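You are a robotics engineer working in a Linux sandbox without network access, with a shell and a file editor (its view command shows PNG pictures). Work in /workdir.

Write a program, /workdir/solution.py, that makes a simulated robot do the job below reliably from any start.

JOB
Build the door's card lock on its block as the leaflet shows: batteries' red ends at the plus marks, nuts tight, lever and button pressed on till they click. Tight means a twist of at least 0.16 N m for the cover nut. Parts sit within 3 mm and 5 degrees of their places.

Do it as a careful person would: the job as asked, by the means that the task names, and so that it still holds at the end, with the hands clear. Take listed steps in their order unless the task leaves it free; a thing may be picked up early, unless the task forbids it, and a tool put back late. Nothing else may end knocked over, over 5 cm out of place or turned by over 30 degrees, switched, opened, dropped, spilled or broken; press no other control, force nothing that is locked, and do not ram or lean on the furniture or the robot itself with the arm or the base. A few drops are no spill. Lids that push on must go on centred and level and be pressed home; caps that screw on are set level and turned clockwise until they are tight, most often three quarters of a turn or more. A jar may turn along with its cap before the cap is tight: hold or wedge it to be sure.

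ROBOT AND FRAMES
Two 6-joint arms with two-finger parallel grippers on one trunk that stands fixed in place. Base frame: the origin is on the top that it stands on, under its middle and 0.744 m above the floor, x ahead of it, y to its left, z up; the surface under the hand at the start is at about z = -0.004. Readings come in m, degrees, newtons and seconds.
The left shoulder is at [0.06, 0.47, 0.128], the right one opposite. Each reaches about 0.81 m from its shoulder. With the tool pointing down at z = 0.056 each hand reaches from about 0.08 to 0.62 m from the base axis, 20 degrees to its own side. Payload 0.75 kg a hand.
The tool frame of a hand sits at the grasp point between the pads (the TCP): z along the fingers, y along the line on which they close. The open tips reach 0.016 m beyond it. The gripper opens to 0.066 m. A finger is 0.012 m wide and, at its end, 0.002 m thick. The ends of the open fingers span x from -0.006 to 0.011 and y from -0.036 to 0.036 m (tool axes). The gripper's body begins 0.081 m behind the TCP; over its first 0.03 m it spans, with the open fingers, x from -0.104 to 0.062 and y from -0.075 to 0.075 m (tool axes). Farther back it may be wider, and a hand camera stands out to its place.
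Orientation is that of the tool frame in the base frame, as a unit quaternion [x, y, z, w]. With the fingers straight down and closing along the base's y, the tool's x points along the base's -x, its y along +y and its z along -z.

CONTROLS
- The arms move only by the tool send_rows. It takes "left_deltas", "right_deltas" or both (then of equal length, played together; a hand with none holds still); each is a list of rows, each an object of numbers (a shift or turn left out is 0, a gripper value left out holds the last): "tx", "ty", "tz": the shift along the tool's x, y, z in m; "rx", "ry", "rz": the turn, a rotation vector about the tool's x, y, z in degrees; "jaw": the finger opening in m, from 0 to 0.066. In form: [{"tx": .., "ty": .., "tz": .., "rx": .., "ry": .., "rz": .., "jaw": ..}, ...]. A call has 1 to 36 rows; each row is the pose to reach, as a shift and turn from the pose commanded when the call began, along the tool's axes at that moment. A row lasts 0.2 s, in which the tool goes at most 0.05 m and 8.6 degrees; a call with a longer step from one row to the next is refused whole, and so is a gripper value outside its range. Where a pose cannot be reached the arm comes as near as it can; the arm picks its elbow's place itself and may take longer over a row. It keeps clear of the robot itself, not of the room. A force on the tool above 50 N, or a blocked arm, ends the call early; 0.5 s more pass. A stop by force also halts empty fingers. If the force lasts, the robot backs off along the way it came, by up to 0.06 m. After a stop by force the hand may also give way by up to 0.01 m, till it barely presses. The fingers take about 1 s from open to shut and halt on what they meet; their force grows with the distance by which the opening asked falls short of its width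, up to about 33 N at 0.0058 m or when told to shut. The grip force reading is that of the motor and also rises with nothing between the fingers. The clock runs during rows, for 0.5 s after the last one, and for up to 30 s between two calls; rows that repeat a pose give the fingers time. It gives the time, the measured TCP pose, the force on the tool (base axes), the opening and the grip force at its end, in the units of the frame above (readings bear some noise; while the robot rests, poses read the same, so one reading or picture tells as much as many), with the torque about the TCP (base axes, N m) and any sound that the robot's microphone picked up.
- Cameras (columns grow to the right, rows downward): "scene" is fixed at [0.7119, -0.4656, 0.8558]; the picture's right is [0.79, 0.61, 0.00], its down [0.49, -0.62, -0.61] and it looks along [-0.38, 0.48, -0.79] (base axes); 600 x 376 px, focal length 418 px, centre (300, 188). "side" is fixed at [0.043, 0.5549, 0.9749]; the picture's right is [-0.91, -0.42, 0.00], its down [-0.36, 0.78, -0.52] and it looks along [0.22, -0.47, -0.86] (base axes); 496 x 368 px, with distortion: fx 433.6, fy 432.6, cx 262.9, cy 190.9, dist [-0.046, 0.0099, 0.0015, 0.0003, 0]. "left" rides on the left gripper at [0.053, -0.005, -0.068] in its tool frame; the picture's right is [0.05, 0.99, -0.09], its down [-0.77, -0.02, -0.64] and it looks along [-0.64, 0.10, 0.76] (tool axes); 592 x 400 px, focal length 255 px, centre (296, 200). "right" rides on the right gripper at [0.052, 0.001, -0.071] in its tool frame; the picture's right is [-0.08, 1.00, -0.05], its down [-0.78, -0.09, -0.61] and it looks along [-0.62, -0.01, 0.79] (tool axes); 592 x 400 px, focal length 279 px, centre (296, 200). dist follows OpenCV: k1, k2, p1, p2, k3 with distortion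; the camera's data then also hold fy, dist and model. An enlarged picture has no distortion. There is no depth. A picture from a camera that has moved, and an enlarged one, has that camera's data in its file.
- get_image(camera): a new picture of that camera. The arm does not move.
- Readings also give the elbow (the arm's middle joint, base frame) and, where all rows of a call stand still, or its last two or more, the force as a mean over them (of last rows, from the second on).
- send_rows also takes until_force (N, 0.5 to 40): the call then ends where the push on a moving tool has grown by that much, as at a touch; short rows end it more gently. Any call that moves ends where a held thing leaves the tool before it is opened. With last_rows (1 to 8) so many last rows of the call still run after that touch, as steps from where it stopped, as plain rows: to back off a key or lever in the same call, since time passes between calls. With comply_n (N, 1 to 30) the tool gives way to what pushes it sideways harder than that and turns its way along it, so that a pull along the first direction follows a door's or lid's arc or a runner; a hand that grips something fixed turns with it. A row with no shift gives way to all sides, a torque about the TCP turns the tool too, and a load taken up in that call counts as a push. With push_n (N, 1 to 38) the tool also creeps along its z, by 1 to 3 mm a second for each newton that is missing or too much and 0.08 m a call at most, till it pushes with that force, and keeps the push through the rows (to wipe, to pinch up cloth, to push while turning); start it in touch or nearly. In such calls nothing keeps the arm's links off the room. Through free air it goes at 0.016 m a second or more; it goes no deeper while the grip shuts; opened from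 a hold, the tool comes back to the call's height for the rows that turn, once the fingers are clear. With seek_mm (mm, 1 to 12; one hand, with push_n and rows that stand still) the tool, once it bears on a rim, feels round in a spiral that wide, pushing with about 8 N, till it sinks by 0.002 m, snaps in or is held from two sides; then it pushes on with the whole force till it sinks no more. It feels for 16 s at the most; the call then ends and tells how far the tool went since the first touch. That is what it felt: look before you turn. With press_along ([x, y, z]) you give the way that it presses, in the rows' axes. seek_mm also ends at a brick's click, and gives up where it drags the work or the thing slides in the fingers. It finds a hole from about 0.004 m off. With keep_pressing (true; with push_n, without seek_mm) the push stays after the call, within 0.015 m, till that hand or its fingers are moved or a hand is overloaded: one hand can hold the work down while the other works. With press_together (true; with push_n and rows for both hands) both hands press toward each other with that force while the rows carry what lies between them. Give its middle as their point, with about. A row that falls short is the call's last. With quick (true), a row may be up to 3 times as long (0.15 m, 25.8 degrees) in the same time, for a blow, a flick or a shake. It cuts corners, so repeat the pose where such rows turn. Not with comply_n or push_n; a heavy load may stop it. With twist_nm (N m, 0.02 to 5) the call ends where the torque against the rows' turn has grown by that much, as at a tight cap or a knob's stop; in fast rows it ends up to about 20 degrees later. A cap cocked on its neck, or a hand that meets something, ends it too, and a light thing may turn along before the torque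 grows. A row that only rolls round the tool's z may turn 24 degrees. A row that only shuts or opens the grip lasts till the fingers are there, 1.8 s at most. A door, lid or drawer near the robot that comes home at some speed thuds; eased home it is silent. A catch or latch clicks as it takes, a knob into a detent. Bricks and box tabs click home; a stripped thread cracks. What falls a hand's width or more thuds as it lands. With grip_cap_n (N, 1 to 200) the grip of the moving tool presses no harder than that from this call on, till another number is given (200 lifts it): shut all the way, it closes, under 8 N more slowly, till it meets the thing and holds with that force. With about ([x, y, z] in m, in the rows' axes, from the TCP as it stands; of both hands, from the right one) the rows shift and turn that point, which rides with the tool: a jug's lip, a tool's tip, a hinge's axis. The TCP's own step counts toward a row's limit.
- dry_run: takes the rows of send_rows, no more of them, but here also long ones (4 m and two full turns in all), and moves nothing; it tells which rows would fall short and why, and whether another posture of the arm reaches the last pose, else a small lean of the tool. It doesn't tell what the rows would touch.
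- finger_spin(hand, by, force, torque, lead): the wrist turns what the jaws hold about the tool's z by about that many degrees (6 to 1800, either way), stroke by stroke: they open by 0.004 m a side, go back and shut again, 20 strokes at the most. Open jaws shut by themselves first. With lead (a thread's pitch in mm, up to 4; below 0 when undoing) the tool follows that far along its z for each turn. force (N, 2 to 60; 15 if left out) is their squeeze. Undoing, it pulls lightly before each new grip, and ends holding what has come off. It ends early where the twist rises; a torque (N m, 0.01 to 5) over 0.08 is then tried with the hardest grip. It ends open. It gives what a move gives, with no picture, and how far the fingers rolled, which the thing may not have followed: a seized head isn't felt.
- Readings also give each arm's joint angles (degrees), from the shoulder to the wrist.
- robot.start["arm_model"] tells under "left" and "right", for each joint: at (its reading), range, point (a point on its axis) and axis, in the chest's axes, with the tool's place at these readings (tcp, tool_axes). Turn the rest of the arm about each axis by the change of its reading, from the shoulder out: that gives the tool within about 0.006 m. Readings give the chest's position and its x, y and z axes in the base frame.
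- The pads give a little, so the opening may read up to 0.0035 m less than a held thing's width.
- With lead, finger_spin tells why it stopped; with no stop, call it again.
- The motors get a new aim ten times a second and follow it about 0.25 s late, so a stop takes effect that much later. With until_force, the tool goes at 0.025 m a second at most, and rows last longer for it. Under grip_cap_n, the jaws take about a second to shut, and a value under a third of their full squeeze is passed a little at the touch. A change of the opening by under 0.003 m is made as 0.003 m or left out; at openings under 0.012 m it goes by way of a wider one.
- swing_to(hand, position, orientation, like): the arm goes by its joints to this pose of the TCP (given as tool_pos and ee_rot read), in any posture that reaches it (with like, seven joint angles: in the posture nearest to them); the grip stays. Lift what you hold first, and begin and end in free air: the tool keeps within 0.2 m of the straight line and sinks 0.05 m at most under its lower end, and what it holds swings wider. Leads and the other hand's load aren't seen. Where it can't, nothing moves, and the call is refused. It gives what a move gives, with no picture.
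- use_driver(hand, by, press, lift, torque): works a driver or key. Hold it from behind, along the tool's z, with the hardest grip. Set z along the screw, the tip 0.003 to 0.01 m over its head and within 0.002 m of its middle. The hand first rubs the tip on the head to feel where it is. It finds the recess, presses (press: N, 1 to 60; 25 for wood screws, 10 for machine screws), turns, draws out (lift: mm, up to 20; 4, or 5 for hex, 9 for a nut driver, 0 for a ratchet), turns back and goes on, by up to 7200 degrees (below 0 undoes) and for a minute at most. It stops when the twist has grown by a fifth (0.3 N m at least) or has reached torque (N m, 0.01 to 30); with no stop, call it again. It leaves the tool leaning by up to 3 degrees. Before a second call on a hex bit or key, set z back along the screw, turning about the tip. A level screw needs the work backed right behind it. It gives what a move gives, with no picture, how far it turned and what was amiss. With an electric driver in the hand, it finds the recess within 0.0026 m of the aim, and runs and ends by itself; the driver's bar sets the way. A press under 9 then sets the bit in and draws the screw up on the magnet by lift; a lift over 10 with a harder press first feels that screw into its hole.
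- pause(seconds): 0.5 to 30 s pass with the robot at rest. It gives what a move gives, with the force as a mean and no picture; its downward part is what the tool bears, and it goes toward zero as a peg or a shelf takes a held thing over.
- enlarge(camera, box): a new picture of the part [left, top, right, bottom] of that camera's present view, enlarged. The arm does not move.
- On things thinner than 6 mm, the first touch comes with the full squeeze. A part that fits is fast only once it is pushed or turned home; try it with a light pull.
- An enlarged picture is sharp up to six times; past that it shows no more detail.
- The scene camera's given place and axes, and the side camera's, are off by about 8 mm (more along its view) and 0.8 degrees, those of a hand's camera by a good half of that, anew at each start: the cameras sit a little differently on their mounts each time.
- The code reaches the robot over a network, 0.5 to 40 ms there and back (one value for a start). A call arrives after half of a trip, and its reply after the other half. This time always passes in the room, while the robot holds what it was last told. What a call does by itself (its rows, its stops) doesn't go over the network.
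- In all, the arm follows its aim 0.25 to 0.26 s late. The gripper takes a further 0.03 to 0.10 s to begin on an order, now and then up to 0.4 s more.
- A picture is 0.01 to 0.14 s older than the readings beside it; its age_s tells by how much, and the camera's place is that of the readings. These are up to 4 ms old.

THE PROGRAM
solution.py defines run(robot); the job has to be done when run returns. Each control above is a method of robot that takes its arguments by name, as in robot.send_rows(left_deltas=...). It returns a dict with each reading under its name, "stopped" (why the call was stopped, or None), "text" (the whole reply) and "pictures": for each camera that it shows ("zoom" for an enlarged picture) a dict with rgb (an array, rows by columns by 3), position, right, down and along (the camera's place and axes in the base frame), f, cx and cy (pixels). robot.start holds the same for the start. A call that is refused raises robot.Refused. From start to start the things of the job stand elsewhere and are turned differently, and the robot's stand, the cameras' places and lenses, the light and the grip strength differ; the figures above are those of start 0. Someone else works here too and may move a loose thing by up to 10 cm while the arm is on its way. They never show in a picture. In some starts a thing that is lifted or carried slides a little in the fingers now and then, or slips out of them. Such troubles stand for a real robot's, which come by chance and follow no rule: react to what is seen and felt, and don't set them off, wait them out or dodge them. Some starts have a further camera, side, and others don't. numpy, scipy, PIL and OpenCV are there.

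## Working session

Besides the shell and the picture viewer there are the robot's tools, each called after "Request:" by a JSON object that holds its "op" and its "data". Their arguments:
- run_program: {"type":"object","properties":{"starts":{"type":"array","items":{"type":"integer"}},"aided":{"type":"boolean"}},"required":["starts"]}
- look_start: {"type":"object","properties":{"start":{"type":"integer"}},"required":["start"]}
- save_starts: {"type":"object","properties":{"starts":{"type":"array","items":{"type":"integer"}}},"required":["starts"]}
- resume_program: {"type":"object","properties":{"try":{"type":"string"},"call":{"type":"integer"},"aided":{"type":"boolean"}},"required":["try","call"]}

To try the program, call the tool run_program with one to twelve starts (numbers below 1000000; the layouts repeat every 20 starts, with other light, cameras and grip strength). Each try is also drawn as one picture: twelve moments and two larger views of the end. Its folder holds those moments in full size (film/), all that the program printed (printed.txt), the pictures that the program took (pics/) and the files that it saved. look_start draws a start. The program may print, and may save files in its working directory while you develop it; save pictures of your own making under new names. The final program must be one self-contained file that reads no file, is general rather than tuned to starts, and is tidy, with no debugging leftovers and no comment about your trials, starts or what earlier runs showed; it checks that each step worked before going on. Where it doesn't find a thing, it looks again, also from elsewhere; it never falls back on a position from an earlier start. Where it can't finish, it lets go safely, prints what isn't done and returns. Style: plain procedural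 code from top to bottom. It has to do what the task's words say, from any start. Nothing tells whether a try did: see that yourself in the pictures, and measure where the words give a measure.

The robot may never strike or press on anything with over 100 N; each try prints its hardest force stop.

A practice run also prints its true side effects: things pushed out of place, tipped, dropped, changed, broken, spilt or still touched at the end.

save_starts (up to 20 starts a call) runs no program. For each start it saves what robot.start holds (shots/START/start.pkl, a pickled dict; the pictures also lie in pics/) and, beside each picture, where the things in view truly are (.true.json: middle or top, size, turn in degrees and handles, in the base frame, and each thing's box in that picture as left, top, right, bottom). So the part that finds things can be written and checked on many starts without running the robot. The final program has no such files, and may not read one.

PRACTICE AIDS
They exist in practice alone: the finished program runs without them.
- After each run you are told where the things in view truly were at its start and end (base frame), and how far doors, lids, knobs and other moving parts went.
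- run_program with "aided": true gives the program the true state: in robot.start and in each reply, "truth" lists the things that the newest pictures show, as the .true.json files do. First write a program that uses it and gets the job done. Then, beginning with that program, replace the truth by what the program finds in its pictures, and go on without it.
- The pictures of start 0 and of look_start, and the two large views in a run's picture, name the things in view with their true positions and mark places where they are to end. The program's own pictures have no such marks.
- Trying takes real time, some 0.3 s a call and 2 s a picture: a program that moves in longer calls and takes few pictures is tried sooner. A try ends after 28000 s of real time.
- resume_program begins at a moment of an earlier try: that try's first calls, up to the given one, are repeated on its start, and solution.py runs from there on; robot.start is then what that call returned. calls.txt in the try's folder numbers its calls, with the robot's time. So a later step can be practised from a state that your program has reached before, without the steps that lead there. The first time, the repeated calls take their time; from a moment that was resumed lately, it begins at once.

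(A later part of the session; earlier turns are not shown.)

```bash
cd /workdir && cp -r src src_ctx9 && cat src/d_parts.py src/e_arm.py
```

```text
# ---------------------------------------------------------------- the lock's parts and the work board
# The block's frame has its origin on the middle of the steel plate, x towards the battery end and the label at -y.
# Each part's frame sits at its foot and is turned as the part is in the finished lock.

BOARD_TOP, TABLE_TOP, COVER_TOP = -46, -57, 29
SPINDLE_STAND = (-240, 50)
NUT_PITCH = 0.8 * MM
TWIST_LEAST, TWIST_AIM = 0.16, 0.205  # N m: what counts as tight, and that with a margin
SPINDLE_X, BOLT_X, STUD_X, HOLDER_X, SLOT_PITCH, SPINDLE_DEPTH = -55, -102, 136, 87, 17.8, 20


def pin(x, y, size, height, tip, foot=0):
    return [disc(x, y, size, foot, height - 2, rims='' if foot else 'bottom'), round_hole(x, y, tip, height)]


BLOCK = shape(
    box(0, 0, 340, 110, BOARD_TOP, -2, 1.5, 'top sides'), box(0, 0, 292.1, 55.1, -2, 0, 0, 'top'),
    patch(SPINDLE_X, 0, 8.7, 8.7, 0), *pin(BOLT_X, 0, 5.9, 38, 3.6),
    *[p for x in (-STUD_X, STUD_X) for p in [disc(x, 0, 8.9, 0, 26), *pin(x, 0, 4.9, 39, 3, 26)]],
    *[p for x, y in ((-12, 14), (-12, -14), (24, 18), (24, -18), (53.5, 0), (120.5, 0)) for p in pin(x, y, 3.9, 9, 1.6)])
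BOARD = shape(box(0, -60, 778, 328, TABLE_TOP, BOARD_TOP))
TABLE = shape(box(0, 0, 3000, 3000, TABLE_TOP - 40, TABLE_TOP, 0, 'bottom'))
FIXTURES = shape(
    box(*SPINDLE_STAND, 32, 32, BOARD_TOP, BOARD_TOP + 22), box(-316, -175, 12, 30, BOARD_TOP, BOARD_TOP + 22),
    *[box(x, y + side, 6, 3, BOARD_TOP, BOARD_TOP + 3) for x in (226, 264) for y in (-50, 0, 50) for side in (-7.5, 7.5)])
LEAFLET = shape(*[moved(piece, shift(0, 110 * MM, TABLE_TOP * MM) @ turn(EX, -30)) for piece in (box(0, 6, 426, 12, 0, 302), box(0, 60, 330, 120, 0, 302))])
ROBOT_FEET = shape(disc(0, 0, 116, -20, 10), disc(0, 0, 106, 0, 52), box(0, 0, 76, 76, 0, 110), disc(-15, 0, 70, 110, 200), *[p for y in (470, -470) for p in (
    box(60, y, 218, 218, -20, 2), disc(60, y, 218, 0, 14), disc(60, y, 136, 0, 75), disc(60, y, 116, 75, 170))])


def holder_shape():
    pieces = [box(0, 0, 54.4, 54, 0, 3.7, 0, 'bottom')]
    for side in (1, -1):
        pieces += [box(side * 27.25, 0, 2.6, 54.1, 0, 15.4), box(0, side * 26.2, 52, 1.7, 0, 10.3, 0, 'top'),
                   box(0, side * 8.9, 52, 2.45, 0, 10.1, 0, 'top'), box(side * 33.2, 0, 9.2, 15.2, 0, 3.3, 0, 'top'),
                   round_hole(side * 33.5, 0, 6, 3.3)]
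    for y, plus in ((SLOT_PITCH, 17.2), (0, -17.2), (-SLOT_PITCH, 17.2)):
        pieces += [patch(plus, y, 13.5, 11.2, 3.8), patch(-plus, y, 8.4, 2.2, 3.8)]
    return shape(*pieces)


def cover_shape():
    """The strokes printed on the reader fix the cover lengthwise when its holes are out of view."""
    strokes = ((6, -10.5, -7.5), (31.1, -14.5, -3.3), (43.1, -14.5, -3.3), (45.5, -12.5, -5.3), (53.9, -10.5, -7.5),
               *[(x, 7, 11) for x in (15.8, 26.5, 33.5, 44.2)])
    return shape(box(0, 0, 300.3, 63.1, 0, 30.8), box(30, 0, 84.8, 35.9, 28, 41.5, 3),
                 *[round_hole(x, 0, size, 30.8) for x, size in ((-STUD_X, 6.4), (BOLT_X, 8.8), (SPINDLE_X, 13.3), (STUD_X, 6.4))],
                 *[mark(line((x, y0, 41.4), (x, y1, 41.4), EZ, EZ)) for x, y0, y1 in strokes])


def nut_shape():
    slopes = np.radians(np.arange(5, 35, 6))
    out = np.c_[np.sin(slopes), 0 * slopes, np.cos(slopes)]
    dome = mark(edge_rows(15.9 * out + 1.1 * EZ, np.cross(EY, out), out @ turn(EZ, 15)[:3, :3], out @ turn(EZ, -15)[:3, :3], 0.01))
    knurl = mark(line((10, 0.35, 1), (10, 0.35, 13), EX, EX)[::3])
    return shape(disc(0, 0, 19.8, 0, 14.2, rims='bottom'), toothed(20.1, 19.15, 24, 0.26, 0.8, 14.2), round_hole(0, 0, 17.85, 14.2),
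                 round_hole(0, 0, 5.6, 0, -EZ), *[moved(piece, turn(EZ, by)) for by in range(0, 360, 30) for piece in (dome, knurl)])


def lever_shape():
    """The lever mirrors too much to be fitted by its tones, so it goes by hue; its short ends count twice."""
    handle = box(0, -44.4, 21.2, 110.3, 22, 36, 3)
    ends = mark(handle['edges'][np.abs(handle['edges'][:, 3]) > 0.9])
    return dict(shape(disc(0, 0, 42, 0, 3.4), disc(0, 0, 24, 8, 22, rims=''), handle, ends), by='hues')


def grip(width, low, height, yaws, x=0, y=0, fits=True):
    """A way to hold a part: the fingers close at these yaws, bear on it at this height and reach down to low.

    fits says that the part can go into the lock in this grip; any other serves only to move it to a free spot."""
    return {'width': width * MM, 'low': low * MM, 'at': np.array([x, y, height]) * MM, 'yaws': yaws, 'fits': fits}


ALONG, ACROSS, ROUND = (0, 180), (90, 270), tuple(np.arange(0, 360, 15))

# period: the turn about z that leaves a part as it was, 0 for any.  twins: further turns that leave it looking nearly so.
# middle: its middle (mm).  tips, overhangs: the tilts at which it can also rest, on the flat and over the board's edge.
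# socket: the size of a blind hole in its foot, and the height of the opposite face.  top: where it is pressed home.
PARTS = {
    'spindle': {
        'body': shape(box(0, 0, 7.7, 7.7, 0, 68, 0, 'sides bottom'), patch(0, 0, 7.3, 7.3, 68)),
        'period': 90, 'middle': (0, 0, 34), 'tips': (90,), 'grips': [grip(8, 50, 58, ALONG + ACROSS)]},
    'cassette': {
        'body': shape(disc(0, 0, 43.8, 0, 11.2, rims='bottom'), round_hole(0, 0, 42.5, 12), patch(0, 0, 8.7, 8.7, 12)),
        'period': 90, 'twins': (22.5, 45, 67.5), 'middle': (0, 0, 6), 'overhangs': (16, 24, 32), 'weight': 0.8, 'grips': [grip(44, 2, 7, ROUND)]},
    'bush': {
        'body': shape(disc(0, 0, 24, 0, 13), round_hole(0, 0, 6.85, 13)),
        'period': 0, 'middle': (0, 0, 6.5), 'tips': (90,), 'overhangs': (30, 42), 'grips': [grip(24, 2.5, 8, ROUND)]},
    'wheel': {
        'body': shape(disc(0, 0, 31, 0, 12, rims=''), toothed(32.1, 28.15, 16, 0.26, 0.75, 12), patch(0, 0, 8.7, 8.7, 12)),
        'period': 90, 'twins': (22.5, 45, 67.5), 'middle': (0, 0, 6), 'overhangs': (23, 33),
        'grips': [grip(31, 2, 7, tuple(np.arange(11.25, 360, 22.5)))]},
    'motor': {
        'body': shape(box(0, 0, 21.8, 39.8, 0, 5.8), box(0, 0, 21.8, 18.8, 5.9, 21, 3.85), round_hole(0, 14.05, 5.65, 5.8),
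                      round_hole(0, -14.05, 5.65, 5.8)),
        'period': 180, 'middle': (0, 0, 10.5), 'overhangs': (18, 30), 'grips': [grip(19, 11, 14.5, ALONG), grip(22, 8, 13.5, ACROSS)]},
    'circuit': {
        'body': shape(box(0, 0, 35.6, 47.7, 0, 4), box(-2, 0, 18, 22, 4, 17, 1), box(13.5, 0, 6.8, 17.8, 4, 10.9),
                      round_hole(0, 18, 5.9, 4), round_hole(0, -18, 5.9, 4),
                      *[patch(x, y, 4.1, 2.1, 4.9) for x in (-14, -8, 10) for y in (-20, -15, 15, 20)]),
        'period': 360, 'twins': (180,), 'middle': (0, 0, 8.5), 'overhangs': (14, 23),
        'grips': [grip(22, 7, 12, ALONG, -2), grip(18, 11.5, 14.5, ACROSS, -2, fits=False)]},
    'holder': {
        'body': holder_shape(), 'period': 360, 'twins': (90, 180, 270), 'middle': (0, 0, 7.7), 'overhangs': (11, 18),
        'grips': [grip(54, 2, 6.5, ALONG), grip(57, 6, 11, ACROSS, fits=False)]},
    'battery': {
        'body': shape(*[moved(p, shift(0, 0, 7 * MM) @ turn(EY, 90)) for p in (disc(0, 0, 14, -25, 23.9), band(14, 12))]),
        'period': 360, 'twins': (180,), 'middle': (0, 0, 7), 'overhangs': (16,),
        'grips': [grip(14, 3.5, 7, ALONG), grip(50, 3, 7, ACROSS, fits=False)], 'top': grip(0, 14, 14, ALONG)},
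    'cover': {
        'body': cover_shape(), 'period': 360, 'middle': (0, 0, 21), 'weight': 4.5, 'grips': [grip(36, 32.5, 36.5, ALONG, 4)]},
    'nut': {
        'body': nut_shape(), 'period': 0, 'twins': (5, 10), 'middle': (0, 0, 8.5), 'tips': (90, 126, 180), 'overhangs': (36,),
        'socket': (5.6, 14.2), 'grips': [grip(20, 3, 8.5, ROUND)]},
    'lever': {
        'body': lever_shape(), 'period': 360, 'middle': (0, -39.5, 18), 'tips': (8, 16, 23), 'weight': 1.5, 'grips': [grip(22, 23, 29, ACROSS, 0, -16)],
        'top': grip(0, 36, 36, ROUND, 0, -8)},
    'button': {
        'body': shape(disc(0, 0, 21.9, 0, 12, rims='bottom'), disc(0, 0, 25.9, 11.5, 23, 2.3), round_hole(0, 0, 22.5, 23),
                      round_hole(0, 0, 6.6, 0, -EZ)),
        'period': 0, 'middle': (0, 0, 11.5), 'tips': (80, 180), 'overhangs': (32,), 'socket': (6.6, 23),
        'grips': [grip(26, 10, 17, ROUND)], 'top': grip(0, 23, 23, ROUND)},
}


def dots(xs, ys, z):
    return np.array([(x, y, z) for x in xs for y in ys]) * MM


# Shares of red, green and blue light, and points of each part that show them.
HUES = {'red': (0.72, 0.13, 0.15), 'brass': (0.55, 0.34, 0.11), 'blue': (0.1, 0.27, 0.63), 'plain': (0.33, 0.35, 0.32), 'green': (0.23, 0.51, 0.26)}
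PAINT = {
    'spindle': [('plain', dots((-1, 1), (-1, 1), 68))],
    'cassette': [('plain', dots((-12, 12), (-12, 0, 12), 12))],
    'bush': [('red', dots((-6, 6), (-5, 0, 5), 9))],
    'wheel': [('plain', dots((-8, 8), (-7, 0, 7), 12))],
    'motor': [('brass', dots((-7, 7), (-17, 17), 5.8)), ('plain', dots((-5, 5), (-3, 3), 21))],
    'circuit': [('plain', dots((-6, 2), (-6, 6), 17))],
    'holder': [('red', dots((13, 21), (-21, -14.5, 14.5, 21), 4)), ('plain', dots((-4, 4), (-18, 0, 18), 4))],
    'battery': [('blue', dots((-20, -12, -4, 4), (0,), 7)), ('red', dots((17, 20), (-2, 2), 10))],
    'cover': [('brass', dots((-120, -80, -35, 90, 115), (-18, 18), 31)), ('plain', dots((0, 20, 40, 60), (-10, 10), 42))],
    'nut': [('plain', dots((-4, 4), (-4, 0, 4), 11))],
    'lever': [('brass', dots((-6, 6), (-92, -70, -48, -26, 0), 30))],
    'button': [('brass', ring(0, 0, 20, 21)[::4, :3])],
}
# The score above which a sighting of each kind is trusted.  Half of it will do for want of a better one.
SURE = {'spindle': 0.42, 'cassette': 0.36, 'bush': 0.46, 'wheel': 0.44, 'motor': 0.44, 'circuit': 0.34, 'holder': 0.38, 'battery': 0.38,
        'cover': 0.45, 'nut': 0.3, 'lever': 0.34, 'button': 0.3}


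def finger_pieces(opening, sections, edges=range(12)):
    """Both fingers in the tool's frame, from their sections: x from and to, y from and to beyond the pad, z."""
    pieces = []
    for side in (1, -1):
        rings = [(np.array([[x1, y0, z], [x0, y0, z], [x0, y1, z], [x1, y1, z]]) + (0, opening / 2 / MM, 0)) * (1, side, 1)
                 for x0, x1, y0, y1, z in sections]
        pieces += [wedge(a, b, edges) for a, b in zip(rings, rings[1:])]
    return pieces


FINGER = ((-1.2, 8.65, 0, 1.5, 16), (-14.4, 15.7, 3.7, 17.6, -20), (-21, 19, 7, 33, -42), (-24, 25, 8, 27, -62))


@functools.lru_cache(maxsize=None)
def hand_bulk(millimetres):
    """The fingers at this opening with their pads, their rail, the gripper's body, its camera and the wrist."""
    sections = ((-2.5, 9, 0, 2, 16), (-15, 17, 0, 19, -20), (-24, 25, 0, 28, -42), (-30, 30, 0, 30, -56), (-24, 24, 0, 30, -78))
    return shape(*finger_pieces(millimetres * MM, sections), box(0, 0, 26, 160, -105, -71), box(-8, 0, 66, 52, -91, -81),
                 box(-42, 0, 148, 52, -146, -91), box(48, 0, 40, 30, -100, -64), disc(0, 0, 70, -250, -146))


def step(kind, x, y, z, entry, yaw=0, **more):
    """A step of the leaflet: where the part's foot ends up (mm), how far above that it meets its pin or hole, and how hard it is pressed."""
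    return {'kind': kind, 'seat': shift(x * MM, y * MM, z * MM) @ turn(EZ, yaw), 'entry': entry * MM, 'hover': (entry + 20) * MM,
            'forces': (14, 22, 28), **more}


STEPS = [
    step('spindle', SPINDLE_X, 0, -SPINDLE_DEPTH, SPINDLE_DEPTH),
    step('cassette', SPINDLE_X, 0, 0, 68 - SPINDLE_DEPTH, on='spindle'),
    step('bush', BOLT_X, 0, 0, 38),
    step('wheel', SPINDLE_X, 0, 12, 56 - SPINDLE_DEPTH, on='spindle'),
    step('motor', -12, 0, 0, 9),
    step('circuit', 24, 0, 0, 9),
    step('holder', HOLDER_X, 0, 0, 9),
    # A battery is let go short of its seat, with the hand leaning away from its neighbour, so that no finger is wedged between them.
    *[step('battery', HOLDER_X, side * SLOT_PITCH, 3, 7.5, 0 if side else 180, on='holder', short=5.5 * MM, lean=10, bite=2.5 * MM,
           tilts=range(-32, 33, 8), forces=(3, 10, 14)) for side in (1, 0, -1)],
    step('cover', 0, 0, -2, 24, hover=72 * MM, first_view=2, then=13 * MM, play=1.7 * MM),
    *[step('nut', side * STUD_X, 0, COVER_TOP, 10, tilts=(0,), bite=2.5 * MM, roll=140, forces=()) for side in (1, -1)],
    step('lever', SPINDLE_X, 0, COVER_TOP, 39 - SPINDLE_DEPTH, on='spindle', clicks=True, droops=(4, 8), forces=(3, 10, 18, 26)),
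    step('button', BOLT_X, 0, COVER_TOP, 9, clicks=True, forces=(3, 10, 18, 26))]

# ---------------------------------------------------------------- the arms

UPPER_ARM, FOREARM, HAND_LENGTH, ELBOW_SET = np.hypot(0.06, 0.3), 0.3, 0.1997, np.degrees(np.arctan2(0.06, 0.3))
JOINT_LOW, JOINT_HIGH = np.array([-170, -100, 8, -170, 8, -171]), np.array([170, 67, 174, 170, 122, 171])
LEAST_REVERSAL = np.array([0.04, 0.15, 0.15, 0.12, 0.12, 0.2])
JOINT_STIFFNESS = np.array([3.4, 3.5, 3.5, 1.4, 2.0, 1.0])  # N m per degree
DOWN = turn(EY, 180)
OPEN, FULL_GRIP, LIGHT_GRIP = 0.066, 200, 12


class Trouble(Exception):
    """A step went wrong in a way that calls for a fresh look and another attempt."""


def spin(axis, degrees):
    c, s = np.cos(np.radians(degrees)), np.sin(np.radians(degrees))
    return np.array([[c, -s, 0], [s, c, 0], [0, 0, 1]] if axis == 'z' else [[c, 0, s], [0, 1, 0], [-s, 0, c]])


def forward(arm, q):
    """The tool's pose that the robot reckons from six joint angles."""
    waist = spin('z', arm['sense'] * q[0])
    forearm = waist @ spin('y', q[1] + q[2])
    tool = forearm @ spin('z', arm['sense'] * q[3]) @ spin('y', q[4]) @ spin('z', arm['sense'] * q[5])
    upper = waist @ spin('y', q[1] + ELBOW_SET)
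    return frame(tool, arm['shoulder'] + upper[:, 2] * UPPER_ARM + forearm[:, 2] * FOREARM + tool[:, 2] * HAND_LENGTH)


def backward(arm, T):
    """The joint angles for a reckoned pose, elbow up; beyond reach, those of the stretched arm."""
    wrist = T[:3, 3] - T[:3, 2] * HAND_LENGTH - arm['shoulder']
    far, waist = np.linalg.norm(wrist), heading(wrist)
    line_of_sight = np.degrees(np.arccos(wrist[2] / far))
    upper, lower = (np.degrees(np.arccos(np.clip((a * a + far * far - b * b) / (2 * a * far), -1, 1)))
                    for a, b in ((UPPER_ARM, FOREARM), (FOREARM, UPPER_ARM)))
    rest = (spin('z', waist) @ spin('y', line_of_sight + lower)).T @ T[:3, :3]
    return np.array([arm['sense'] * waist, line_of_sight - upper - ELBOW_SET, upper + lower + ELBOW_SET,
                     arm['sense'] * heading(rest[:2, 2]), np.degrees(np.arccos(np.clip(rest[2, 2], -1, 1))),
                     arm['sense'] * heading((-rest[2, 0], rest[2, 1]))])


def tool_at(arm, q=None):
    """Where the tool truly is at these joint readings (by default the present ones)."""
    return arm['trim'] @ shift(arm['base']) @ forward(arm, (arm['q'] if q is None else q) + arm['offsets'])


def joints_for(arm, T):
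    return backward(arm, shift(-arm['base']) @ inverse(arm['trim']) @ T) - arm['offsets']


def joint_room(q):
    """How many degrees the joints are from their limits; a nearly stretched elbow counts as one."""
    return min((q - JOINT_LOW).min(), (JOINT_HIGH - q).min(), q[2] - 32)


def give(arm, q, force):
    """By how many degrees each joint gives way to a downward force on the tool."""
    heights = np.array([forward(arm, q + 0.1 * step)[2, 3] for step in np.eye(6)])
    return -force * (heights - forward(arm, q)[2, 3]) / np.radians(0.1) / JOINT_STIFFNESS


def softness(arm, q):
    """By how many degrees each joint sags under the arm and its load, and by how many its friction holds it back."""
    forearm = np.sin(np.radians(q[1] + q[2]))
    tool = forward(arm, q * (0, 1, 1, 1, 1, 1))[0, 2]
    elbow_load = FOREARM * forearm + 0.08 * tool
    shoulder_load = elbow_load + 1.3 * UPPER_ARM * np.sin(np.radians(q[1] + ELBOW_SET))
    sag = np.array([0, 2.1 * shoulder_load, 1.4 * elbow_load, 0, 0, 0]) + (give(arm, q, arm['load']) if arm['load'] else 0)
    return sag, np.array([0.12, 0.1 + 0.55 * abs(sag[1]), 0.42, 0.15, 0.25, 0.15])


def new_arm(robot, name):
    start, picture = robot.start, robot.start['pictures'][name]
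    side = 1 if name == 'left' else -1
    arm = {'robot': robot, 'name': name, 'side': side, 'sense': -side, 'shoulder': np.array([0.06, 0.47 * side, 0.128]),
           'offsets': np.zeros(6), 'base': np.zeros(3), 'trim': np.eye(4), 'held': None, 'load': 0, 'clicked': False, 'jaw': OPEN,
           'lens': {key: picture[key] for key in ('f', 'cx', 'cy')}, 'size': np.array(picture['rgb'].shape[1::-1]),
           'lag': np.zeros((6, 2)), 'doubt': np.tile(np.diag([0.3, 0.1]) ** 2, (6, 1, 1)), 'way': np.zeros(6)}
    read(arm, start)
    axes = Rotation.from_matrix(np.column_stack([picture['right'], picture['down'], picture['along']])).as_matrix()
    arm['mount'] = inverse(forward(arm, arm['q'])) @ frame(axes, picture['position'])
    lose_track(arm)
    return arm


def read(arm, reply):
    name = arm['name']
    rough = forward(arm, np.delete(reply[name + '_joint angles'], 2))
    arm['q'] = backward(arm, frame(rough[:3, :3], reply[name + '_tool_pos']))
    arm['opening'], arm['force'], arm['torque'] = reply[name + '_opening'], np.array(reply[name + '_force']), reply[name + '_wrist_torque']
    for sound in re.findall('snap|click|pop', ' '.join(re.findall('heard:.*', reply['text']))):
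        arm['clicked'] = sound != 'pop'
    return reply


def aim_for(arm, q, way):
    """The command that brings the joints to q when they come to it in these directions."""
    sag, friction = softness(arm, q)
    return q - sag - arm['lag'][:, 0] + way * (friction + arm['lag'][:, 1])


def lose_track(arm):
    """After the robot has changed its own command, reckons that command from the readings."""
    arm['command'] = aim_for(arm, arm['q'], arm['way'])
    arm['lost'] = True


def regain_track(arm):
    """In free air, gives the robot its command afresh, so that rows count from a known pose again."""
    arm['way'] = np.zeros(6)
    arm['command'] = aim_for(arm, arm['q'], arm['way'])
    pose = forward(arm, arm['command'])
    try:
        read(arm, arm['robot'].swing_to(hand=arm['name'], position=pose[:3, 3].tolist(), like=np.insert(arm['q'], 2, 0).tolist(),
                                        orientation=Rotation.from_matrix(pose[:3, :3]).as_quat().tolist()))
        arm['lost'] = False
    except arm['robot'].Refused:
        arm['doubt'][:, 0, 0] += 0.3 ** 2


def learn_lag(arm, travel):
    """Updates each moved joint's sag and friction from where it came to rest (a small Kalman filter)."""
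    surprise = aim_for(arm, arm['q'], arm['way']) - arm['command']
    for j in np.flatnonzero(travel > 0):
        doubt, seen = arm['doubt'][j], np.array([1, -arm['way'][j]])
        doubt += np.diag([0.03, 0.01]) ** 2 * (1 + min(np.linalg.norm(travel), 60) / 3)
        gain = doubt @ seen / (seen @ doubt @ seen + 0.06 ** 2)
        arm['lag'][j] += gain * surprise[j]
        doubt -= np.outer(gain, seen @ doubt)


def rows_between(start, poses):
    """Rows, as send_rows takes them, from a commanded pose to further ones."""
    steps = [gap(np.eye(4), inverse(start) @ T) for T in poses]
    return [dict(zip(('tx', 'ty', 'tz', 'rx', 'ry', 'rz'), map(float, np.r_[s[:3], np.degrees(s[3:])]))) for s in steps]


def send(arm, rows, **options):
    try:
        return read(arm, arm['robot'].send_rows(**{arm['name'] + '_deltas': rows}, **options))
    except arm['robot'].Refused as refusal:
        raise Trouble(f'a move was refused ({refusal})')


def drive(arm, aims, **options):
    """Sends joint commands, a row each.  Gives the last reply."""
    for first in range(0, len(aims), 36):
        some = aims[first:first + 36]
        rows = rows_between(forward(arm, arm['command']), [forward(arm, aim) for aim in some])
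        reply = send(arm, [dict(row, jaw=arm['jaw']) for row in rows], **options)
        arm['command'] = some[-1]
        if reply['stopped']:
            lose_track(arm)
            if arm['held'] and 'left the tool' in reply['stopped']:
                raise Trouble(f"the {arm['held']['item']['kind']} slipped out of the fingers")
            break
    return reply


def ramp(start, end, pace=0.7):
    return list(np.linspace(start, end, 2 + int(np.abs(end - start).max() / pace))[1:])


def follow(arm, path, free=True, **options):
    """Takes the joints through a list of readings, a row each, making up for their sag and friction.

    free says that nothing is touched on the way."""
    q, command, aims = arm['q'], arm['command'], []
    travel = np.abs(np.array(path) - q).max(0)
    stirred = travel > np.where((path[-1] - q) * arm['way'] < 0, LEAST_REVERSAL, 0.04)
    for goal in path:
        arm['way'] = np.where(stirred & (np.abs(goal - q) > 1e-3), np.sign(goal - q), arm['way'])
        aims = aims or ramp(command, np.where(stirred, aim_for(arm, q, arm['way']), command))
        aims.append(np.where(stirred, aim_for(arm, goal, arm['way']), command))
        q = goal
    reply = drive(arm, aims + aims[-1:], **options)
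    if free and not reply['stopped']:
        learn_lag(arm, travel * stirred)
    return reply


def press(arm, goal, force):
    """Aims for a pose, and so far beyond it with each joint that the tool bears straight down with about this force."""
    q = joints_for(arm, goal)
    beyond = give(arm, q, force)
    arm['way'] = np.sign(np.round(q + beyond - arm['q'], 1))
    aim = aim_for(arm, q, arm['way']) + beyond
    return drive(arm, ramp(arm['command'], aim, 0.5) + [aim] * 2)


def relax(arm):
    """Takes all push off the tool, leaving it where it is."""
    arm['way'] = np.zeros(6)
    return drive(arm, ramp(arm['command'], aim_for(arm, arm['q'], arm['way']), 1.0))


def eased(count):
    """Shares of a way, one for each row, that start and end gently."""
    steps = np.minimum(np.minimum(np.arange(count) + 1, 0.6 * np.arange(count, 0, -1)), 2)
    return np.cumsum(steps) / steps.sum()


def straight(arm, goal, pace=0.012):
    """Joint readings along the straight line to a pose, at about pace metres a row."""
    start = tool_at(arm)
    step = gap(start, goal)
    count = int(max(np.linalg.norm(step[:3]) / pace, np.degrees(np.linalg.norm(step[3:])) / 4) * 1.2) + 2
    path = [joints_for(arm, nudge(start, step * share)) for share in eased(count)]
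    if min(map(joint_room, path)) < min(joint_room(arm['q']), 0) - 3 or np.abs(np.diff([arm['q'], *path], axis=0)).max() > 25:
        raise Trouble('a pose is out of reach')
    return path


def sweep(arm, start, goal):
    """Joint readings evenly from one posture to another."""
    poses = [forward(arm, start + (goal - start) * share) for share in np.linspace(0, 1, 7)]
    steps = np.array([gap(a, b) for a, b in zip(poses, poses[1:])])
    rows = 6 * max(np.linalg.norm(steps[:, :3], axis=1).max() / 0.03, np.degrees(np.linalg.norm(steps[:, 3:], axis=1).max()) / 6.5)
    return [start + (goal - start) * share for share in eased(int(rows) + 3)]


def glide(arm, goal, pace=0.012, free=True):
    return follow(arm, straight(arm, goal, pace), free)


def settle(arm, goal, within, pace=0.008):
    """Glides to a pose through free air, and again while the tool is farther from it than within (m)."""
    for _ in range(4):
        if glide(arm, goal, pace)['stopped']:
            raise Trouble('the hand met something')
        if np.linalg.norm(gap(tool_at(arm), goal)[:3] * (1, 1, 0.7)) < within:
            return


def set_jaw(arm, opening, force=FULL_GRIP):
    arm['jaw'] = float(np.clip(opening, 0, OPEN))
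    return send(arm, [{'jaw': arm['jaw']}] * 2, grip_cap_n=force)


def roll(arm, by):
    """Turns the wrist alone, clockwise as seen from behind."""
    reply = send(arm, [{'rz': float(a)} for a in ramp(0, by, 22)])
    arm['command'] = arm['command'] + (0, 0, 0, 0, 0, arm['sense'] * by)
    arm['way'][5] = arm['sense'] * np.sign(by)
    if reply['stopped']:
        lose_track(arm)


def twist_on(arm, count):
    """The twist against a clockwise roll (N m), as a mean of the last reading and so many more."""
    torques = [arm['torque']] + [send(arm, [{'rz': 0}])[arm['name'] + '_wrist_torque'] for _ in range(count)]
    return -np.mean(torques, axis=0) @ forward(arm, arm['q'])[:3, 2]
```

```bash
cd /workdir && cat src/i_work.py
```

```text
# ---------------------------------------------------------------- taking and putting parts

def lose(item, pose):
    item['pose'], item['step'], item['last seen'] = None, None, middle_of(item['kind'], pose)


def take_hold(work, item, goal):
    """Grips a part with the hand and hold that suit its goal.  Gives that arm, and where it is to put the part."""
    kind = item['kind']
    for _ in range(4):
        before, plan = item['pose'], plan_move(work, item, goal)
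        if plan:
            arm, grip, hold, stop = plan
            take_turn(work, arm)
            arm['jaw'] = min(grip['width'] + APPROACH_GAP, OPEN)
            travel(work, arm, lifted(before @ hold, PICK_RISE))
        else:
            arm = work['arms']['left' if before[1, 3] > 0 else 'right']
            look_from_elsewhere(work, arm, middle_of(kind, before))
            item['measured'] = 0
        if not measure(work, arm, item):
            lose(item, before)
            raise Trouble(f'the {kind} is not where it was')
        if plan and (np.linalg.norm(gap(before @ hold, item['pose'] @ hold).reshape(2, 3), axis=1) < (10 * MM, np.radians(8))).all():
            break
    else:
        raise Trouble(f'no hand can take the {kind} as it lies')
    top = carry(item['pose'], body_of(item)['points'])[:, 2].max() - carry(item['pose'] @ hold, (0, 0, FINGER_TIP))[2]
    glide(arm, lifted(item['pose'] @ hold, top + 8 * MM))
    before = item['pose']
    if not measure(work, arm, item) or np.linalg.norm(gap(before @ hold, item['pose'] @ hold)[:3]) > 4 * MM:
        raise Trouble(f'the {kind} has moved')
    settle(arm, item['pose'] @ hold, 1.0 * MM, 0.006)
    set_jaw(arm, 0, FULL_GRIP if stop is goal or 'weight' in PARTS[kind] else LIGHT_GRIP)
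    in_hand, pinch = inverse(tool_at(arm)) @ item['pose'], carry(inverse(hold), grip['at'])
    in_hand = shift(0, -carry(in_hand, grip['at'])[1], 0) @ in_hand
    arm['held'] = {'item': item, 'pose': in_hand, 'pinch': pinch, 'width': grip['width']}
    check_grip(arm)
    return arm, stop


def lift_off(work, arm):
    """Lifts the part that was just gripped, unless it is caught.  The spindle is first turned square with the hole of its stand."""
    item, careful = arm['held']['item'], 12 * MM
    if np.linalg.norm(carry(inverse(work['board']), item['pose'][:3, 3])[:2] / MM - SPINDLE_STAND) < 12:
        item['pose'] = nearest_turn(item['kind'], frame(work['board'][:3, :3], item['pose'][:3, 3]), item['pose'])
        glide(arm, item['pose'] @ inverse(arm['held']['pose']), free=False)
        careful = 24 * MM
    start, arm['load'] = tool_at(arm), PARTS[item['kind']].get('weight', 0)
    for height, pace in ((careful, 0.005), (PICK_RISE, 0.012)):
        if glide(arm, lifted(start, height), pace, free=height > careful)['stopped'] or arm['force'][2] < -14 - arm['load']:
            glide(arm, start, 0.005, free=False)
            raise Trouble(f"the {item['kind']} is caught")
    measure_held(arm, held_picture(arm))


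def check_grip(arm):
    if not -4.5 * MM < arm['opening'] - arm['held']['width'] < 2.5 * MM:
        raise Trouble(f"the {arm['held']['item']['kind']} is not in the fingers as it should be")


def held_picture(arm, also=()):
    """A picture of the part in the fingers, and of some further points."""
    points = carry(tool_at(arm) @ arm['held']['pose'], body_of(arm['held']['item'])['points'])
    return snap(arm, np.vstack([around(points, 8 * MM), *also]))


def measure_held(arm, picture):
    """Updates the pose of the part in the fingers from a picture.  That it has swung or slid is believed only where that fits clearly better."""
    check_grip(arm)
    held, eye, screens = arm['held'], inverse(arm['mount']), [finger_screen(arm)]
    body, expected = body_of(held['item']), eye @ held['pose']
    closing, pinch = eye[:3, 1], carry(eye, held['pinch']) - expected[:3, 3]
    seen, share, _ = fit([picture], body, expected, screens, 2.2 * MM + 0.02 * body['radius'], stiffness(0.7, 0.5, 0.8, 1.2, closing, pinch))
    for slide, count in ((0.7, 8), (7, 16)):
        other = fit_widely(picture, body, expected, screens, 4 * MM, stiffness(slide, 0.6, 12, 1.5, closing, pinch), count)
        seen, share = other if other[1] > 1.1 * share + 0.02 else (seen, share)
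    if share < 0.5 * SURE[held['item']['kind']]:
        raise Trouble(f"the {held['item']['kind']} can't be made out in the fingers")
    held['pose'] = arm['mount'] @ seen


def lock_shape(work):
    """The block with the parts that are on it so far, in the block's frame."""
    back = inverse(work['block'])
    return joined([(BLOCK, np.eye(4))] + [(body_of(item), back @ item['pose']) for item in work['items'] if item['step']])


def measure_lock(work, arm, picture, spread, loose=None):
    """Trims the arm's reckoning, which may be off by about spread (mm), so that it agrees with a picture of the lock.

    The held part or a loose one may hide some of it.  Says whether the lock was made out."""
    screens, lock, camera = [finger_screen(arm)], lock_shape(work), camera_at(arm)
    if arm['held']:
        screens.append((body_of(arm['held']['item']), inverse(arm['mount']) @ arm['held']['pose'], 1.5 * MM))
    if loose:
        screens.append((body_of(loose), inverse(camera) @ loose['pose'], 1.5 * MM))
    expected, tool = inverse(camera) @ work['block'], inverse(arm['mount'])[:3, 3]
    prior = stiffness(spread, spread, 0.2 * spread, 0.15 * spread, camera[2, :3], tool - expected[:3, 3])
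    seen, share, _ = fit([picture], lock, expected, screens, (1 + spread) * MM, prior)
    if spread > 1:
        below = expected @ shift(carry(inverse(expected), tool) * (1, 1, 0))
        turned = [below @ turn(EZ, yaw) @ inverse(below) @ expected for yaw in np.arange(-6, 7, 1.5)]
        pushed = [fit([picture], lock, pose, screens, 2.5 * MM, prior) for _, pose in search(picture, lock, turned, below, 20 * MM, MM, screens)]
        seen, share, _ = max([(seen, share, 0.07), *((pose, part, 0) for pose, part, _ in pushed)], key=lambda f: f[1] + f[2])
    if share > 0.3:
        arm['trim'] = work['block'] @ inverse(seen) @ inverse(camera) @ arm['trim']
    return share > 0.3


def follow_block(work, arm):
    """Where the trim is too large to be the arm's error, takes it that the block has been pushed."""
    back, here = inverse(arm['trim']), tool_at(arm)[:3, 3]
    push = shift((carry(back, here) - here) * (1, 1, 0) + here) @ turn(EZ, heading(back[:3, 0])) @ shift(-here)
    if np.linalg.norm(carry(push, here) - here) > 3 * MM or abs(heading(push[:3, 0])) > 1:
        work['block'], arm['trim'] = push @ work['block'], push @ arm['trim']
        for item in work['items']:
            if item['step']:
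                item['pose'] = push @ item['pose']


def goal_of(work, step):
    """Where a step's part belongs, given how the part that carries it has come to sit."""
    pose = work['block'] @ step['seat']
    for item in work['items']:
        if item['step'] and item['kind'] == step.get('on'):
            meant = work['block'] @ item['step']['seat']
            pose = nearest_turn(item['kind'], item['pose'], meant) @ inverse(meant) @ pose
    middle = middle_of(step['kind'], pose)
    return dict(step, pose=shift(middle + step.get('short', 0) * EZ) @ turn(work['block'][:3, 0], step.get('lean', 0)) @ shift(-middle) @ pose)


def let_go(work, arm, height, wait=0):
    """Opens the fingers a little and takes the hand up.  It may first wait just above, so that a part that clings to a pad drops gently."""
    held = arm['held']
    held['item']['pose'], arm['held'], arm['load'] = tool_at(arm) @ held['pose'], None, 0
    set_jaw(arm, held['width'] + RELEASE_GAP)
    start = tool_at(arm)
    glide(arm, lifted(start, (6 if wait else 14) * MM), 0.005, free=False)
    if wait:
        arm['robot'].pause(seconds=wait)
    glide(arm, lifted(start, height), 0.008)


def seat_for_held(work, arm, goal):
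    """The pose in which to put down the held part, or None.  The fingers may come a little nearer to things than was planned."""
    held = arm['held']
    return best_seat(work, arm, held['item'], goal, inverse(held['pose']) @ shift(0, 0, -2 * MM), held['width'] - 2 * MM)[1]


def put_down(work, arm, stop):
    """Stands the held part on a free spot."""
    held, seat = arm['held'], seat_for_held(work, arm, stop)
    if seat is None:
        raise Trouble(f"the {held['item']['kind']} can't be put down as it is held")
    travel(work, arm, lifted(seat @ inverse(held['pose']), stop['hover']))
    with contextlib.suppress(Trouble):
        measure_held(arm, held_picture(arm))
    glide(arm, lifted(seat @ inverse(held['pose']), 6 * MM))
    glide(arm, lifted(seat @ inverse(held['pose']), -1.5 * MM), 0.003, free=False)
    relax(arm)
    let_go(work, arm, PICK_RISE, 4)
    item = held['item']
    item['pose'], item['measured'] = rested(work, item['kind'], seat @ lean(EZ, stop['pose'][:3, 2] @ seat[:3, :3])), 0


def over_seat(arm, seat, height):
    """The tool's pose that has the held part at a height over its seat."""
    pose = arm['held']['pose']
    if PARTS[arm['held']['item']['kind']]['period'] == 0:
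        pose = nearest_turn(arm['held']['item']['kind'], pose, inverse(tool_at(arm)) @ seat)
    return seat @ shift(0, 0, height) @ inverse(pose)


def offset_from(arm, seat):
    """Where the held part's foot is in its seat's frame."""
    return (inverse(seat) @ tool_at(arm) @ arm['held']['pose'])[:3, 3]


def look_at_seat(work, arm, seat, spread):
    picture = held_picture(arm, [around(seat[:3, 3], 35 * MM)])
    measure_held(arm, picture)
    return measure_lock(work, arm, picture, spread)


def come_over(work, arm, goal, seat):
    """Takes the held part over its seat, with the arm's reckoning trimmed there or, if the part hides the lock, beside it."""
    for aside in (0, 50, 80)[goal.get('first_view', 0):]:
        travel(work, arm, shift(goal['hover'] * EZ - aside * MM * work['block'][:3, 1]) @ seat @ inverse(arm['held']['pose']))
        if look_at_seat(work, arm, seat, 3):
            if aside:
                glide(arm, over_seat(arm, seat, goal['hover']))
            return
    raise Trouble("the lock can't be made out")


def enter(work, arm, seat, entry, above, bite, play):
    """Lines the held part up by eye from above the height at which it meets a pin or hole, and lowers it past that height.

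    Where it sits up, it is tried again, and then a little to each side."""
    closing = tool_at(arm)[:3, 1]
    for along, across in ((0, 0), (0, 0), (1, 0), (-1, 0), (0, 1), (0, -1), (2, 0), (-2, 0)):
        aim = shift(play * (along * np.cross(closing, EZ) + across * closing)) @ seat
        glide(arm, over_seat(arm, aim, entry + above))
        look_at_seat(work, arm, seat, 0.6)
        for height in (0.6 * above, 0.3 * above):
            glide(arm, over_seat(arm, aim, entry + height), 0.004)
        glide(arm, over_seat(arm, aim, entry - bite - 3.5 * MM), 0.003, free=False)
        check_grip(arm)
        if offset_from(arm, seat)[2] < entry - bite:
            return
    raise Trouble(f"the {arm['held']['item']['kind']} won't go into its place")


def insert(work, arm, goal):
    """Brings the held part over its place and lowers it till it sits.  Gives the pose that it is to have."""
    held, leaning, play, arm['clicked'] = arm['held'], seat_for_held(work, arm, goal), goal.get('play', 0.9 * MM), False
    if leaning is None:
        raise Trouble(f"the {goal['kind']} can't be put in as it is held")
    seat = squared(goal['kind'], leaning)
    held['pose'] = held['pose'] @ inverse(leaning) @ seat
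    come_over(work, arm, goal, seat)
    enter(work, arm, seat, goal['entry'], 8 * MM, goal.get('bite', 3.5 * MM), play)
    if 'then' in goal:
        enter(work, arm, seat, goal['then'], 4 * MM, 9 * MM, play)
    if goal['forces']:
        glide(arm, over_seat(arm, seat, 0), 0.006, free=False)
        bear_down(arm, over_seat(arm, seat, 0), goal['forces'], -10 * MM if goal.get('clicks') else 1.2 * MM)
    return seat


def bear_down(arm, goal, forces, within):
    """Presses harder and harder, till something clicks or the tool is within so much of a pose's height, and eases off."""
    def push(force):
        return press(arm, shift(0, 0, min(gap(goal, tool_at(arm))[2], 0)) @ goal, force + arm['load'])['stopped']

    for force in forces:
        if push(force) or arm['clicked'] or np.linalg.norm(arm['force']) > 39 or gap(goal, tool_at(arm))[2] < within:
            break
    if arm['clicked']:
        send(arm, [{'tz': 0}] * 15)
        push(4)
    else:
        relax(arm)


def tamp(work, arm, item, within):
    """Presses a part that is on the lock home with the nearly shut fingertips."""
    top, options = PARTS[item['kind']]['top'], []
    things = obstacles(work, [other for other in work['items'] if other['kind'] in (item['kind'], 'holder')])
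    spot = np.r_[carry(item['pose'], top['at'])[:2], carry(work['block'] @ item['step']['seat'], top['at'])[2]]
    for yaw in top['yaws']:
        for tilt in range(-24, 25, 8):
            goal = shift(spot) @ turn(EZ, heading(item['pose'][:3, 0]) + yaw) @ turn(EY, tilt) @ DOWN
            goal = goal @ shift(5 * MM * np.sign(tilt) - PAD_MIDDLE, 0, -FINGER_TIP)
            effort = strain(arm, goal, 35 * MM) + np.abs(joints_for(arm, goal) - arm['q']).max() / 200
            options.append((effort, functools.partial(squeeze, goal, 3 * MM, things), goal))
    goal = cheapest(options)[1]
    if goal is None:
        raise Trouble(f"the {item['kind']} can't be pressed")
    set_jaw(arm, 3 * MM)
    travel(work, arm, shift(0, 0, 25 * MM) @ goal)
    measure_lock(work, arm, snap(arm, around(item['pose'][:3, 3], 60 * MM)), 2)
    settle(arm, shift(0, 0, 12 * MM) @ goal, 1.2 * MM)
    glide(arm, shift(0, 0, 1 * MM) @ goal, 0.004, free=False)
    bear_down(arm, goal, (8, 16, 23, 29, 34, 38), within)
    glide(arm, shift(0, 0, 12 * MM) @ goal, 0.005, free=False)
    arm['jaw'] = OPEN
    glide(arm, lifted(goal, 35 * MM))


def stroke(arm, centre, free_run, twist, running):
    """Grips a nut and turns it about its axis, as far as the wrist goes or till it is tight.  Gives the most twist that it took.

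    The steps shorten as the degrees of free run are used up and as the twist grows.  running collects the readings while it runs easily."""
    set_jaw(arm, 0)
    start, end = shift(-centre) @ tool_at(arm), 161 - arm['sense'] * arm['q'][5]
    turned, most = 0, 0
    while turned < end - 2 and most < TWIST_AIM and arm['opening'] > 15 * MM:
        by = np.clip((free_run - turned) / 9, 18, 165) if twist < 0.06 else max((TWIST_AIM - twist) / 0.016, 3)
        angles = ramp(turned, min(turned + by, end), 7)
        poses = [shift(centre - EZ * NUT_PITCH * a / 360) @ turn(EZ, -a) @ start for a in angles]
        if follow(arm, [joints_for(arm, pose) for pose in poses], free=False)['stopped']:
            break
        turned, twist = angles[-1], twist_on(arm, 0) - np.median(running)
        if twist > 0.06:
            twist = twist_on(arm, 3) - np.median(running)
        if twist > 0.08:
            most, end = max(most, twist), min(end, turned + 22)
        else:
            running.append(twist_on(arm, 0))
    return most


def reach_back(work, arm, item):
    """Opens the fingers from a nut, winds the wrist back and sets them round the nut where it is now seen."""
    grip = PARTS['nut']['grips'][0]
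    set_jaw(arm, grip['width'] + 18 * MM)
    if arm['lost']:
        regain_track(arm)
    roll(arm, -165 - arm['sense'] * arm['q'][5])
    camera = camera_at(arm)
    picture = snap(arm, around(middle_of('nut', item['pose']), 25 * MM))
    seen, share, _ = max((fit([picture], body_of(item), inverse(camera) @ item['pose'] @ turn(EZ, by), [finger_screen(arm)], 3 * MM,
                              stiffness(3, 1, 10, 0.3, camera[2, :3])) for by in (0, *PARTS['nut']['twins'])), key=lambda f: f[1])
    if share < 0.35:
        raise Trouble('the nut is not on its stud')
    item['pose'] = frame(item['pose'][:3, :3], (camera @ seen)[:3, 3])
    hold = hold_pose(grip, heading(-tool_at(arm)[:3, 0]), 0)
    settle(arm, shift(item['pose'][:3, 3] + 1 * MM * EZ) @ hold, 1.0 * MM)
    relax(arm)


def try_thread(arm):
    """Makes sure by a light pull that the held nut has caught its thread."""
    low, arm['load'] = tool_at(arm), 0
    press(arm, low, -5)
    if gap(low, tool_at(arm))[2] > 2.5 * MM:
        raise Trouble('the nut has not caught its thread')
    arm['held'] = None
    relax(arm)


def tighten(work, arm, seat):
    """Screws the held nut down its stud till it is tight, at first under a light push, and takes the hand off it."""
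    item, running, twists = arm['held']['item'], [0.04, 0.05], [0]
    pose, arm['load'] = seat @ shift(offset_from(arm, seat)), -3
    for _ in range(15):
        height = pose[2, 3] - seat[2, 3]
        twists.append(stroke(arm, pose[:3, 3], height / NUT_PITCH * 360, twists[-1], running))
        if arm['held']:
            pose = seat @ shift(offset_from(arm, seat))
            try_thread(arm)
        else:
            pose = shift(0, 0, -np.clip(height, 0, 0.8 * NUT_PITCH)) @ pose
        item['pose'] = pose
        if twists[-1] >= TWIST_AIM or sum(twist > TWIST_LEAST for twist in twists) == 3:
            set_jaw(arm, OPEN)
            glide(arm, lifted(tool_at(arm), 40 * MM), 0.008, free=False)
            return
        reach_back(work, arm, item)
        pose = item['pose']
    raise Trouble("the nut won't get tight")


def measure_seated(work, arm, item, seat, droops):
    """Looks at a part that was put into the lock at a seat (block frame).  Gives a score for the sighting, and its pose in that frame."""
    body = body_of(item)
    picture = snap(arm, around(carry(work['block'] @ seat, body['points']), 25 * MM))
    item['pose'] = work['block'] @ seat
    measure_lock(work, arm, picture, 1.5, item)
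    follow_block(work, arm)
    camera, seat = camera_at(arm), work['block'] @ seat
    screens, eye, up = screens_for(work, arm, seat[:3, 3], [item]), inverse(camera), camera[2, :3]
    home = fit([picture], body, eye @ seat, screens, 2 * MM, stiffness(0.6, 0.4, 4, 0.7, up))[:2]
    amiss = [shift(0, 0, z * MM) for z in (2, 6, 10)] + [turn(EX, by) for by in droops]
    other = max((fit_widely(picture, body, eye @ seat @ off, screens, 2 * MM, stiffness(1.2, 3, 6, 4, up)) for off in amiss), key=lambda f: f[1])
    seen = other[0] if other[1] > 1.12 * home[1] + 0.03 else home[0]
    return likeness(picture, item['kind'], seen, screens), squared(item['kind'], inverse(work['block']) @ camera @ seen)


def check_seated(work, arm, item, step, seat):
    """Books a part as fitted if it is seen to sit at a seat (block frame), at the latest from another side.  Gives how high over that it is."""
    kind, item['step'], best = item['kind'], None, (0, seat)
    slack = 2.5 if 'top' in PARTS[kind] else 1
    for again in (False, True):
        if again:
            look_from_elsewhere(work, arm, middle_of(kind, work['block'] @ seat))
        score, pose = measure_seated(work, arm, item, seat, step.get('droops', ()))
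        off = gap(seat, nearest_turn(kind, pose, seat))
        sits = np.linalg.norm(off[:3] / (1, 1, slack)) < 2.6 * MM * slack ** 0.5 and np.linalg.norm(off[3:]) < np.radians(4.5 * slack)
        if sits and score > max(0.5 * SURE[kind], 0.6 * best[0]):
            item['pose'], item['step'] = work['block'] @ shift(0, 0, -off[2]) @ pose, step
            return off[2] + np.linalg.norm(off[3:5]) * 10 * MM
        best = max(best, (score, pose), key=lambda sighting: sighting[0])
    item['measured'], item['pose'] = best[0], work['block'] @ best[1]
    if item['measured'] < 0.5 * SURE[kind]:
        lose(item, item['pose'])
    raise Trouble(f'the {kind} does not sit as it should')


def next_part(work, step, goal):
    """The part to use for a step: the one that it was begun with, or else the handiest loose one, from the right.  Lost ones are sought."""
    items = [item for item in work['items'] if item['kind'] == step['kind'] and (item['step'] is None or item['step'] is step)]
    lost = next((item for item in items if item['pose'] is None), None)
    if lost:
        find_parts(work, lost['last seen'])
    items = [item for item in items if item['pose'] is not None]
    if not items:
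        raise Trouble(f"no {step['kind']} was found")
    return min(items, key=lambda item: (np.linalg.norm(gap(item['pose'], goal['pose'])[:3]) > 40 * MM,
                                        best_move(work, item, item['pose'], goal)[0] > 9, item['pose'][1, 3]))


def bring(work, item, goal):
    """Takes a part to its goal, by way of free spots if need be, and keeps hold of it.  Gives the arm and the part's due pose."""
    for _ in range(5):
        arm, stop = take_hold(work, item, goal)
        if item['kind'] == 'nut' and np.linalg.norm(item['pose'][:3, 3] - goal['pose'][:3, 3]) < 7 * MM:
            return arm, goal['pose']
        lift_off(work, arm)
        if stop is goal:
            return arm, insert(work, arm, goal)
        put_down(work, arm, stop)
    raise Trouble(f"the {item['kind']} can't be brought to its place")


def do_step(work, step):
    """Fits one part, and makes sure that it sits."""
    goal = goal_of(work, step)
    item = next_part(work, step, goal)
    item['step'] = None
    arm, seat = bring(work, item, goal)
    if step['kind'] == 'nut':
        tighten(work, arm, seat)
    else:
        let_go(work, arm, max(goal['hover'], 40 * MM))
    seat = inverse(work['block']) @ shift(0, 0, -step.get('short', 0)) @ seat
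    for presses in range(4):
        height = check_seated(work, arm, item, step, seat)
        if arm['clicked'] if step.get('clicks') else step['kind'] != 'battery' or presses and height < 1.8 * MM:
            return
        tamp(work, arm, item, -5 * MM if step.get('clicks') or presses else 0.5 * MM)
    raise Trouble(f"the {item['kind']} won't go home")


def clear_hand(work, arm):
    """After trouble, stands what the hand still holds on a free spot and takes the hand up."""
    held = arm['held']
    if held:
        set_jaw(arm, 0)
    if held and arm['opening'] > 4 * MM and (tool_at(arm) @ held['pose'])[2, 3] > held['item']['pose'][2, 3] + 6 * MM:
        rise(arm, 45 * MM)
        for spot in free_spots(work, held['item']) + [held['item']['pose']]:
            stop = {'pose': spot, 'hover': 30 * MM}
            if seat_for_held(work, arm, stop) is not None:
                return put_down(work, arm, stop)
    if held:
        lose(held['item'], tool_at(arm) @ held['pose'])
        arm['held'], arm['load'] = None, 0
    if tool_at(arm)[2, 3] < work['block'][2, 3] + 0.09:
        set_jaw(arm, arm['opening'] + (10 * MM if arm['jaw'] < arm['opening'] - 2 * MM else 0))
        rise(arm, 45 * MM)
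```

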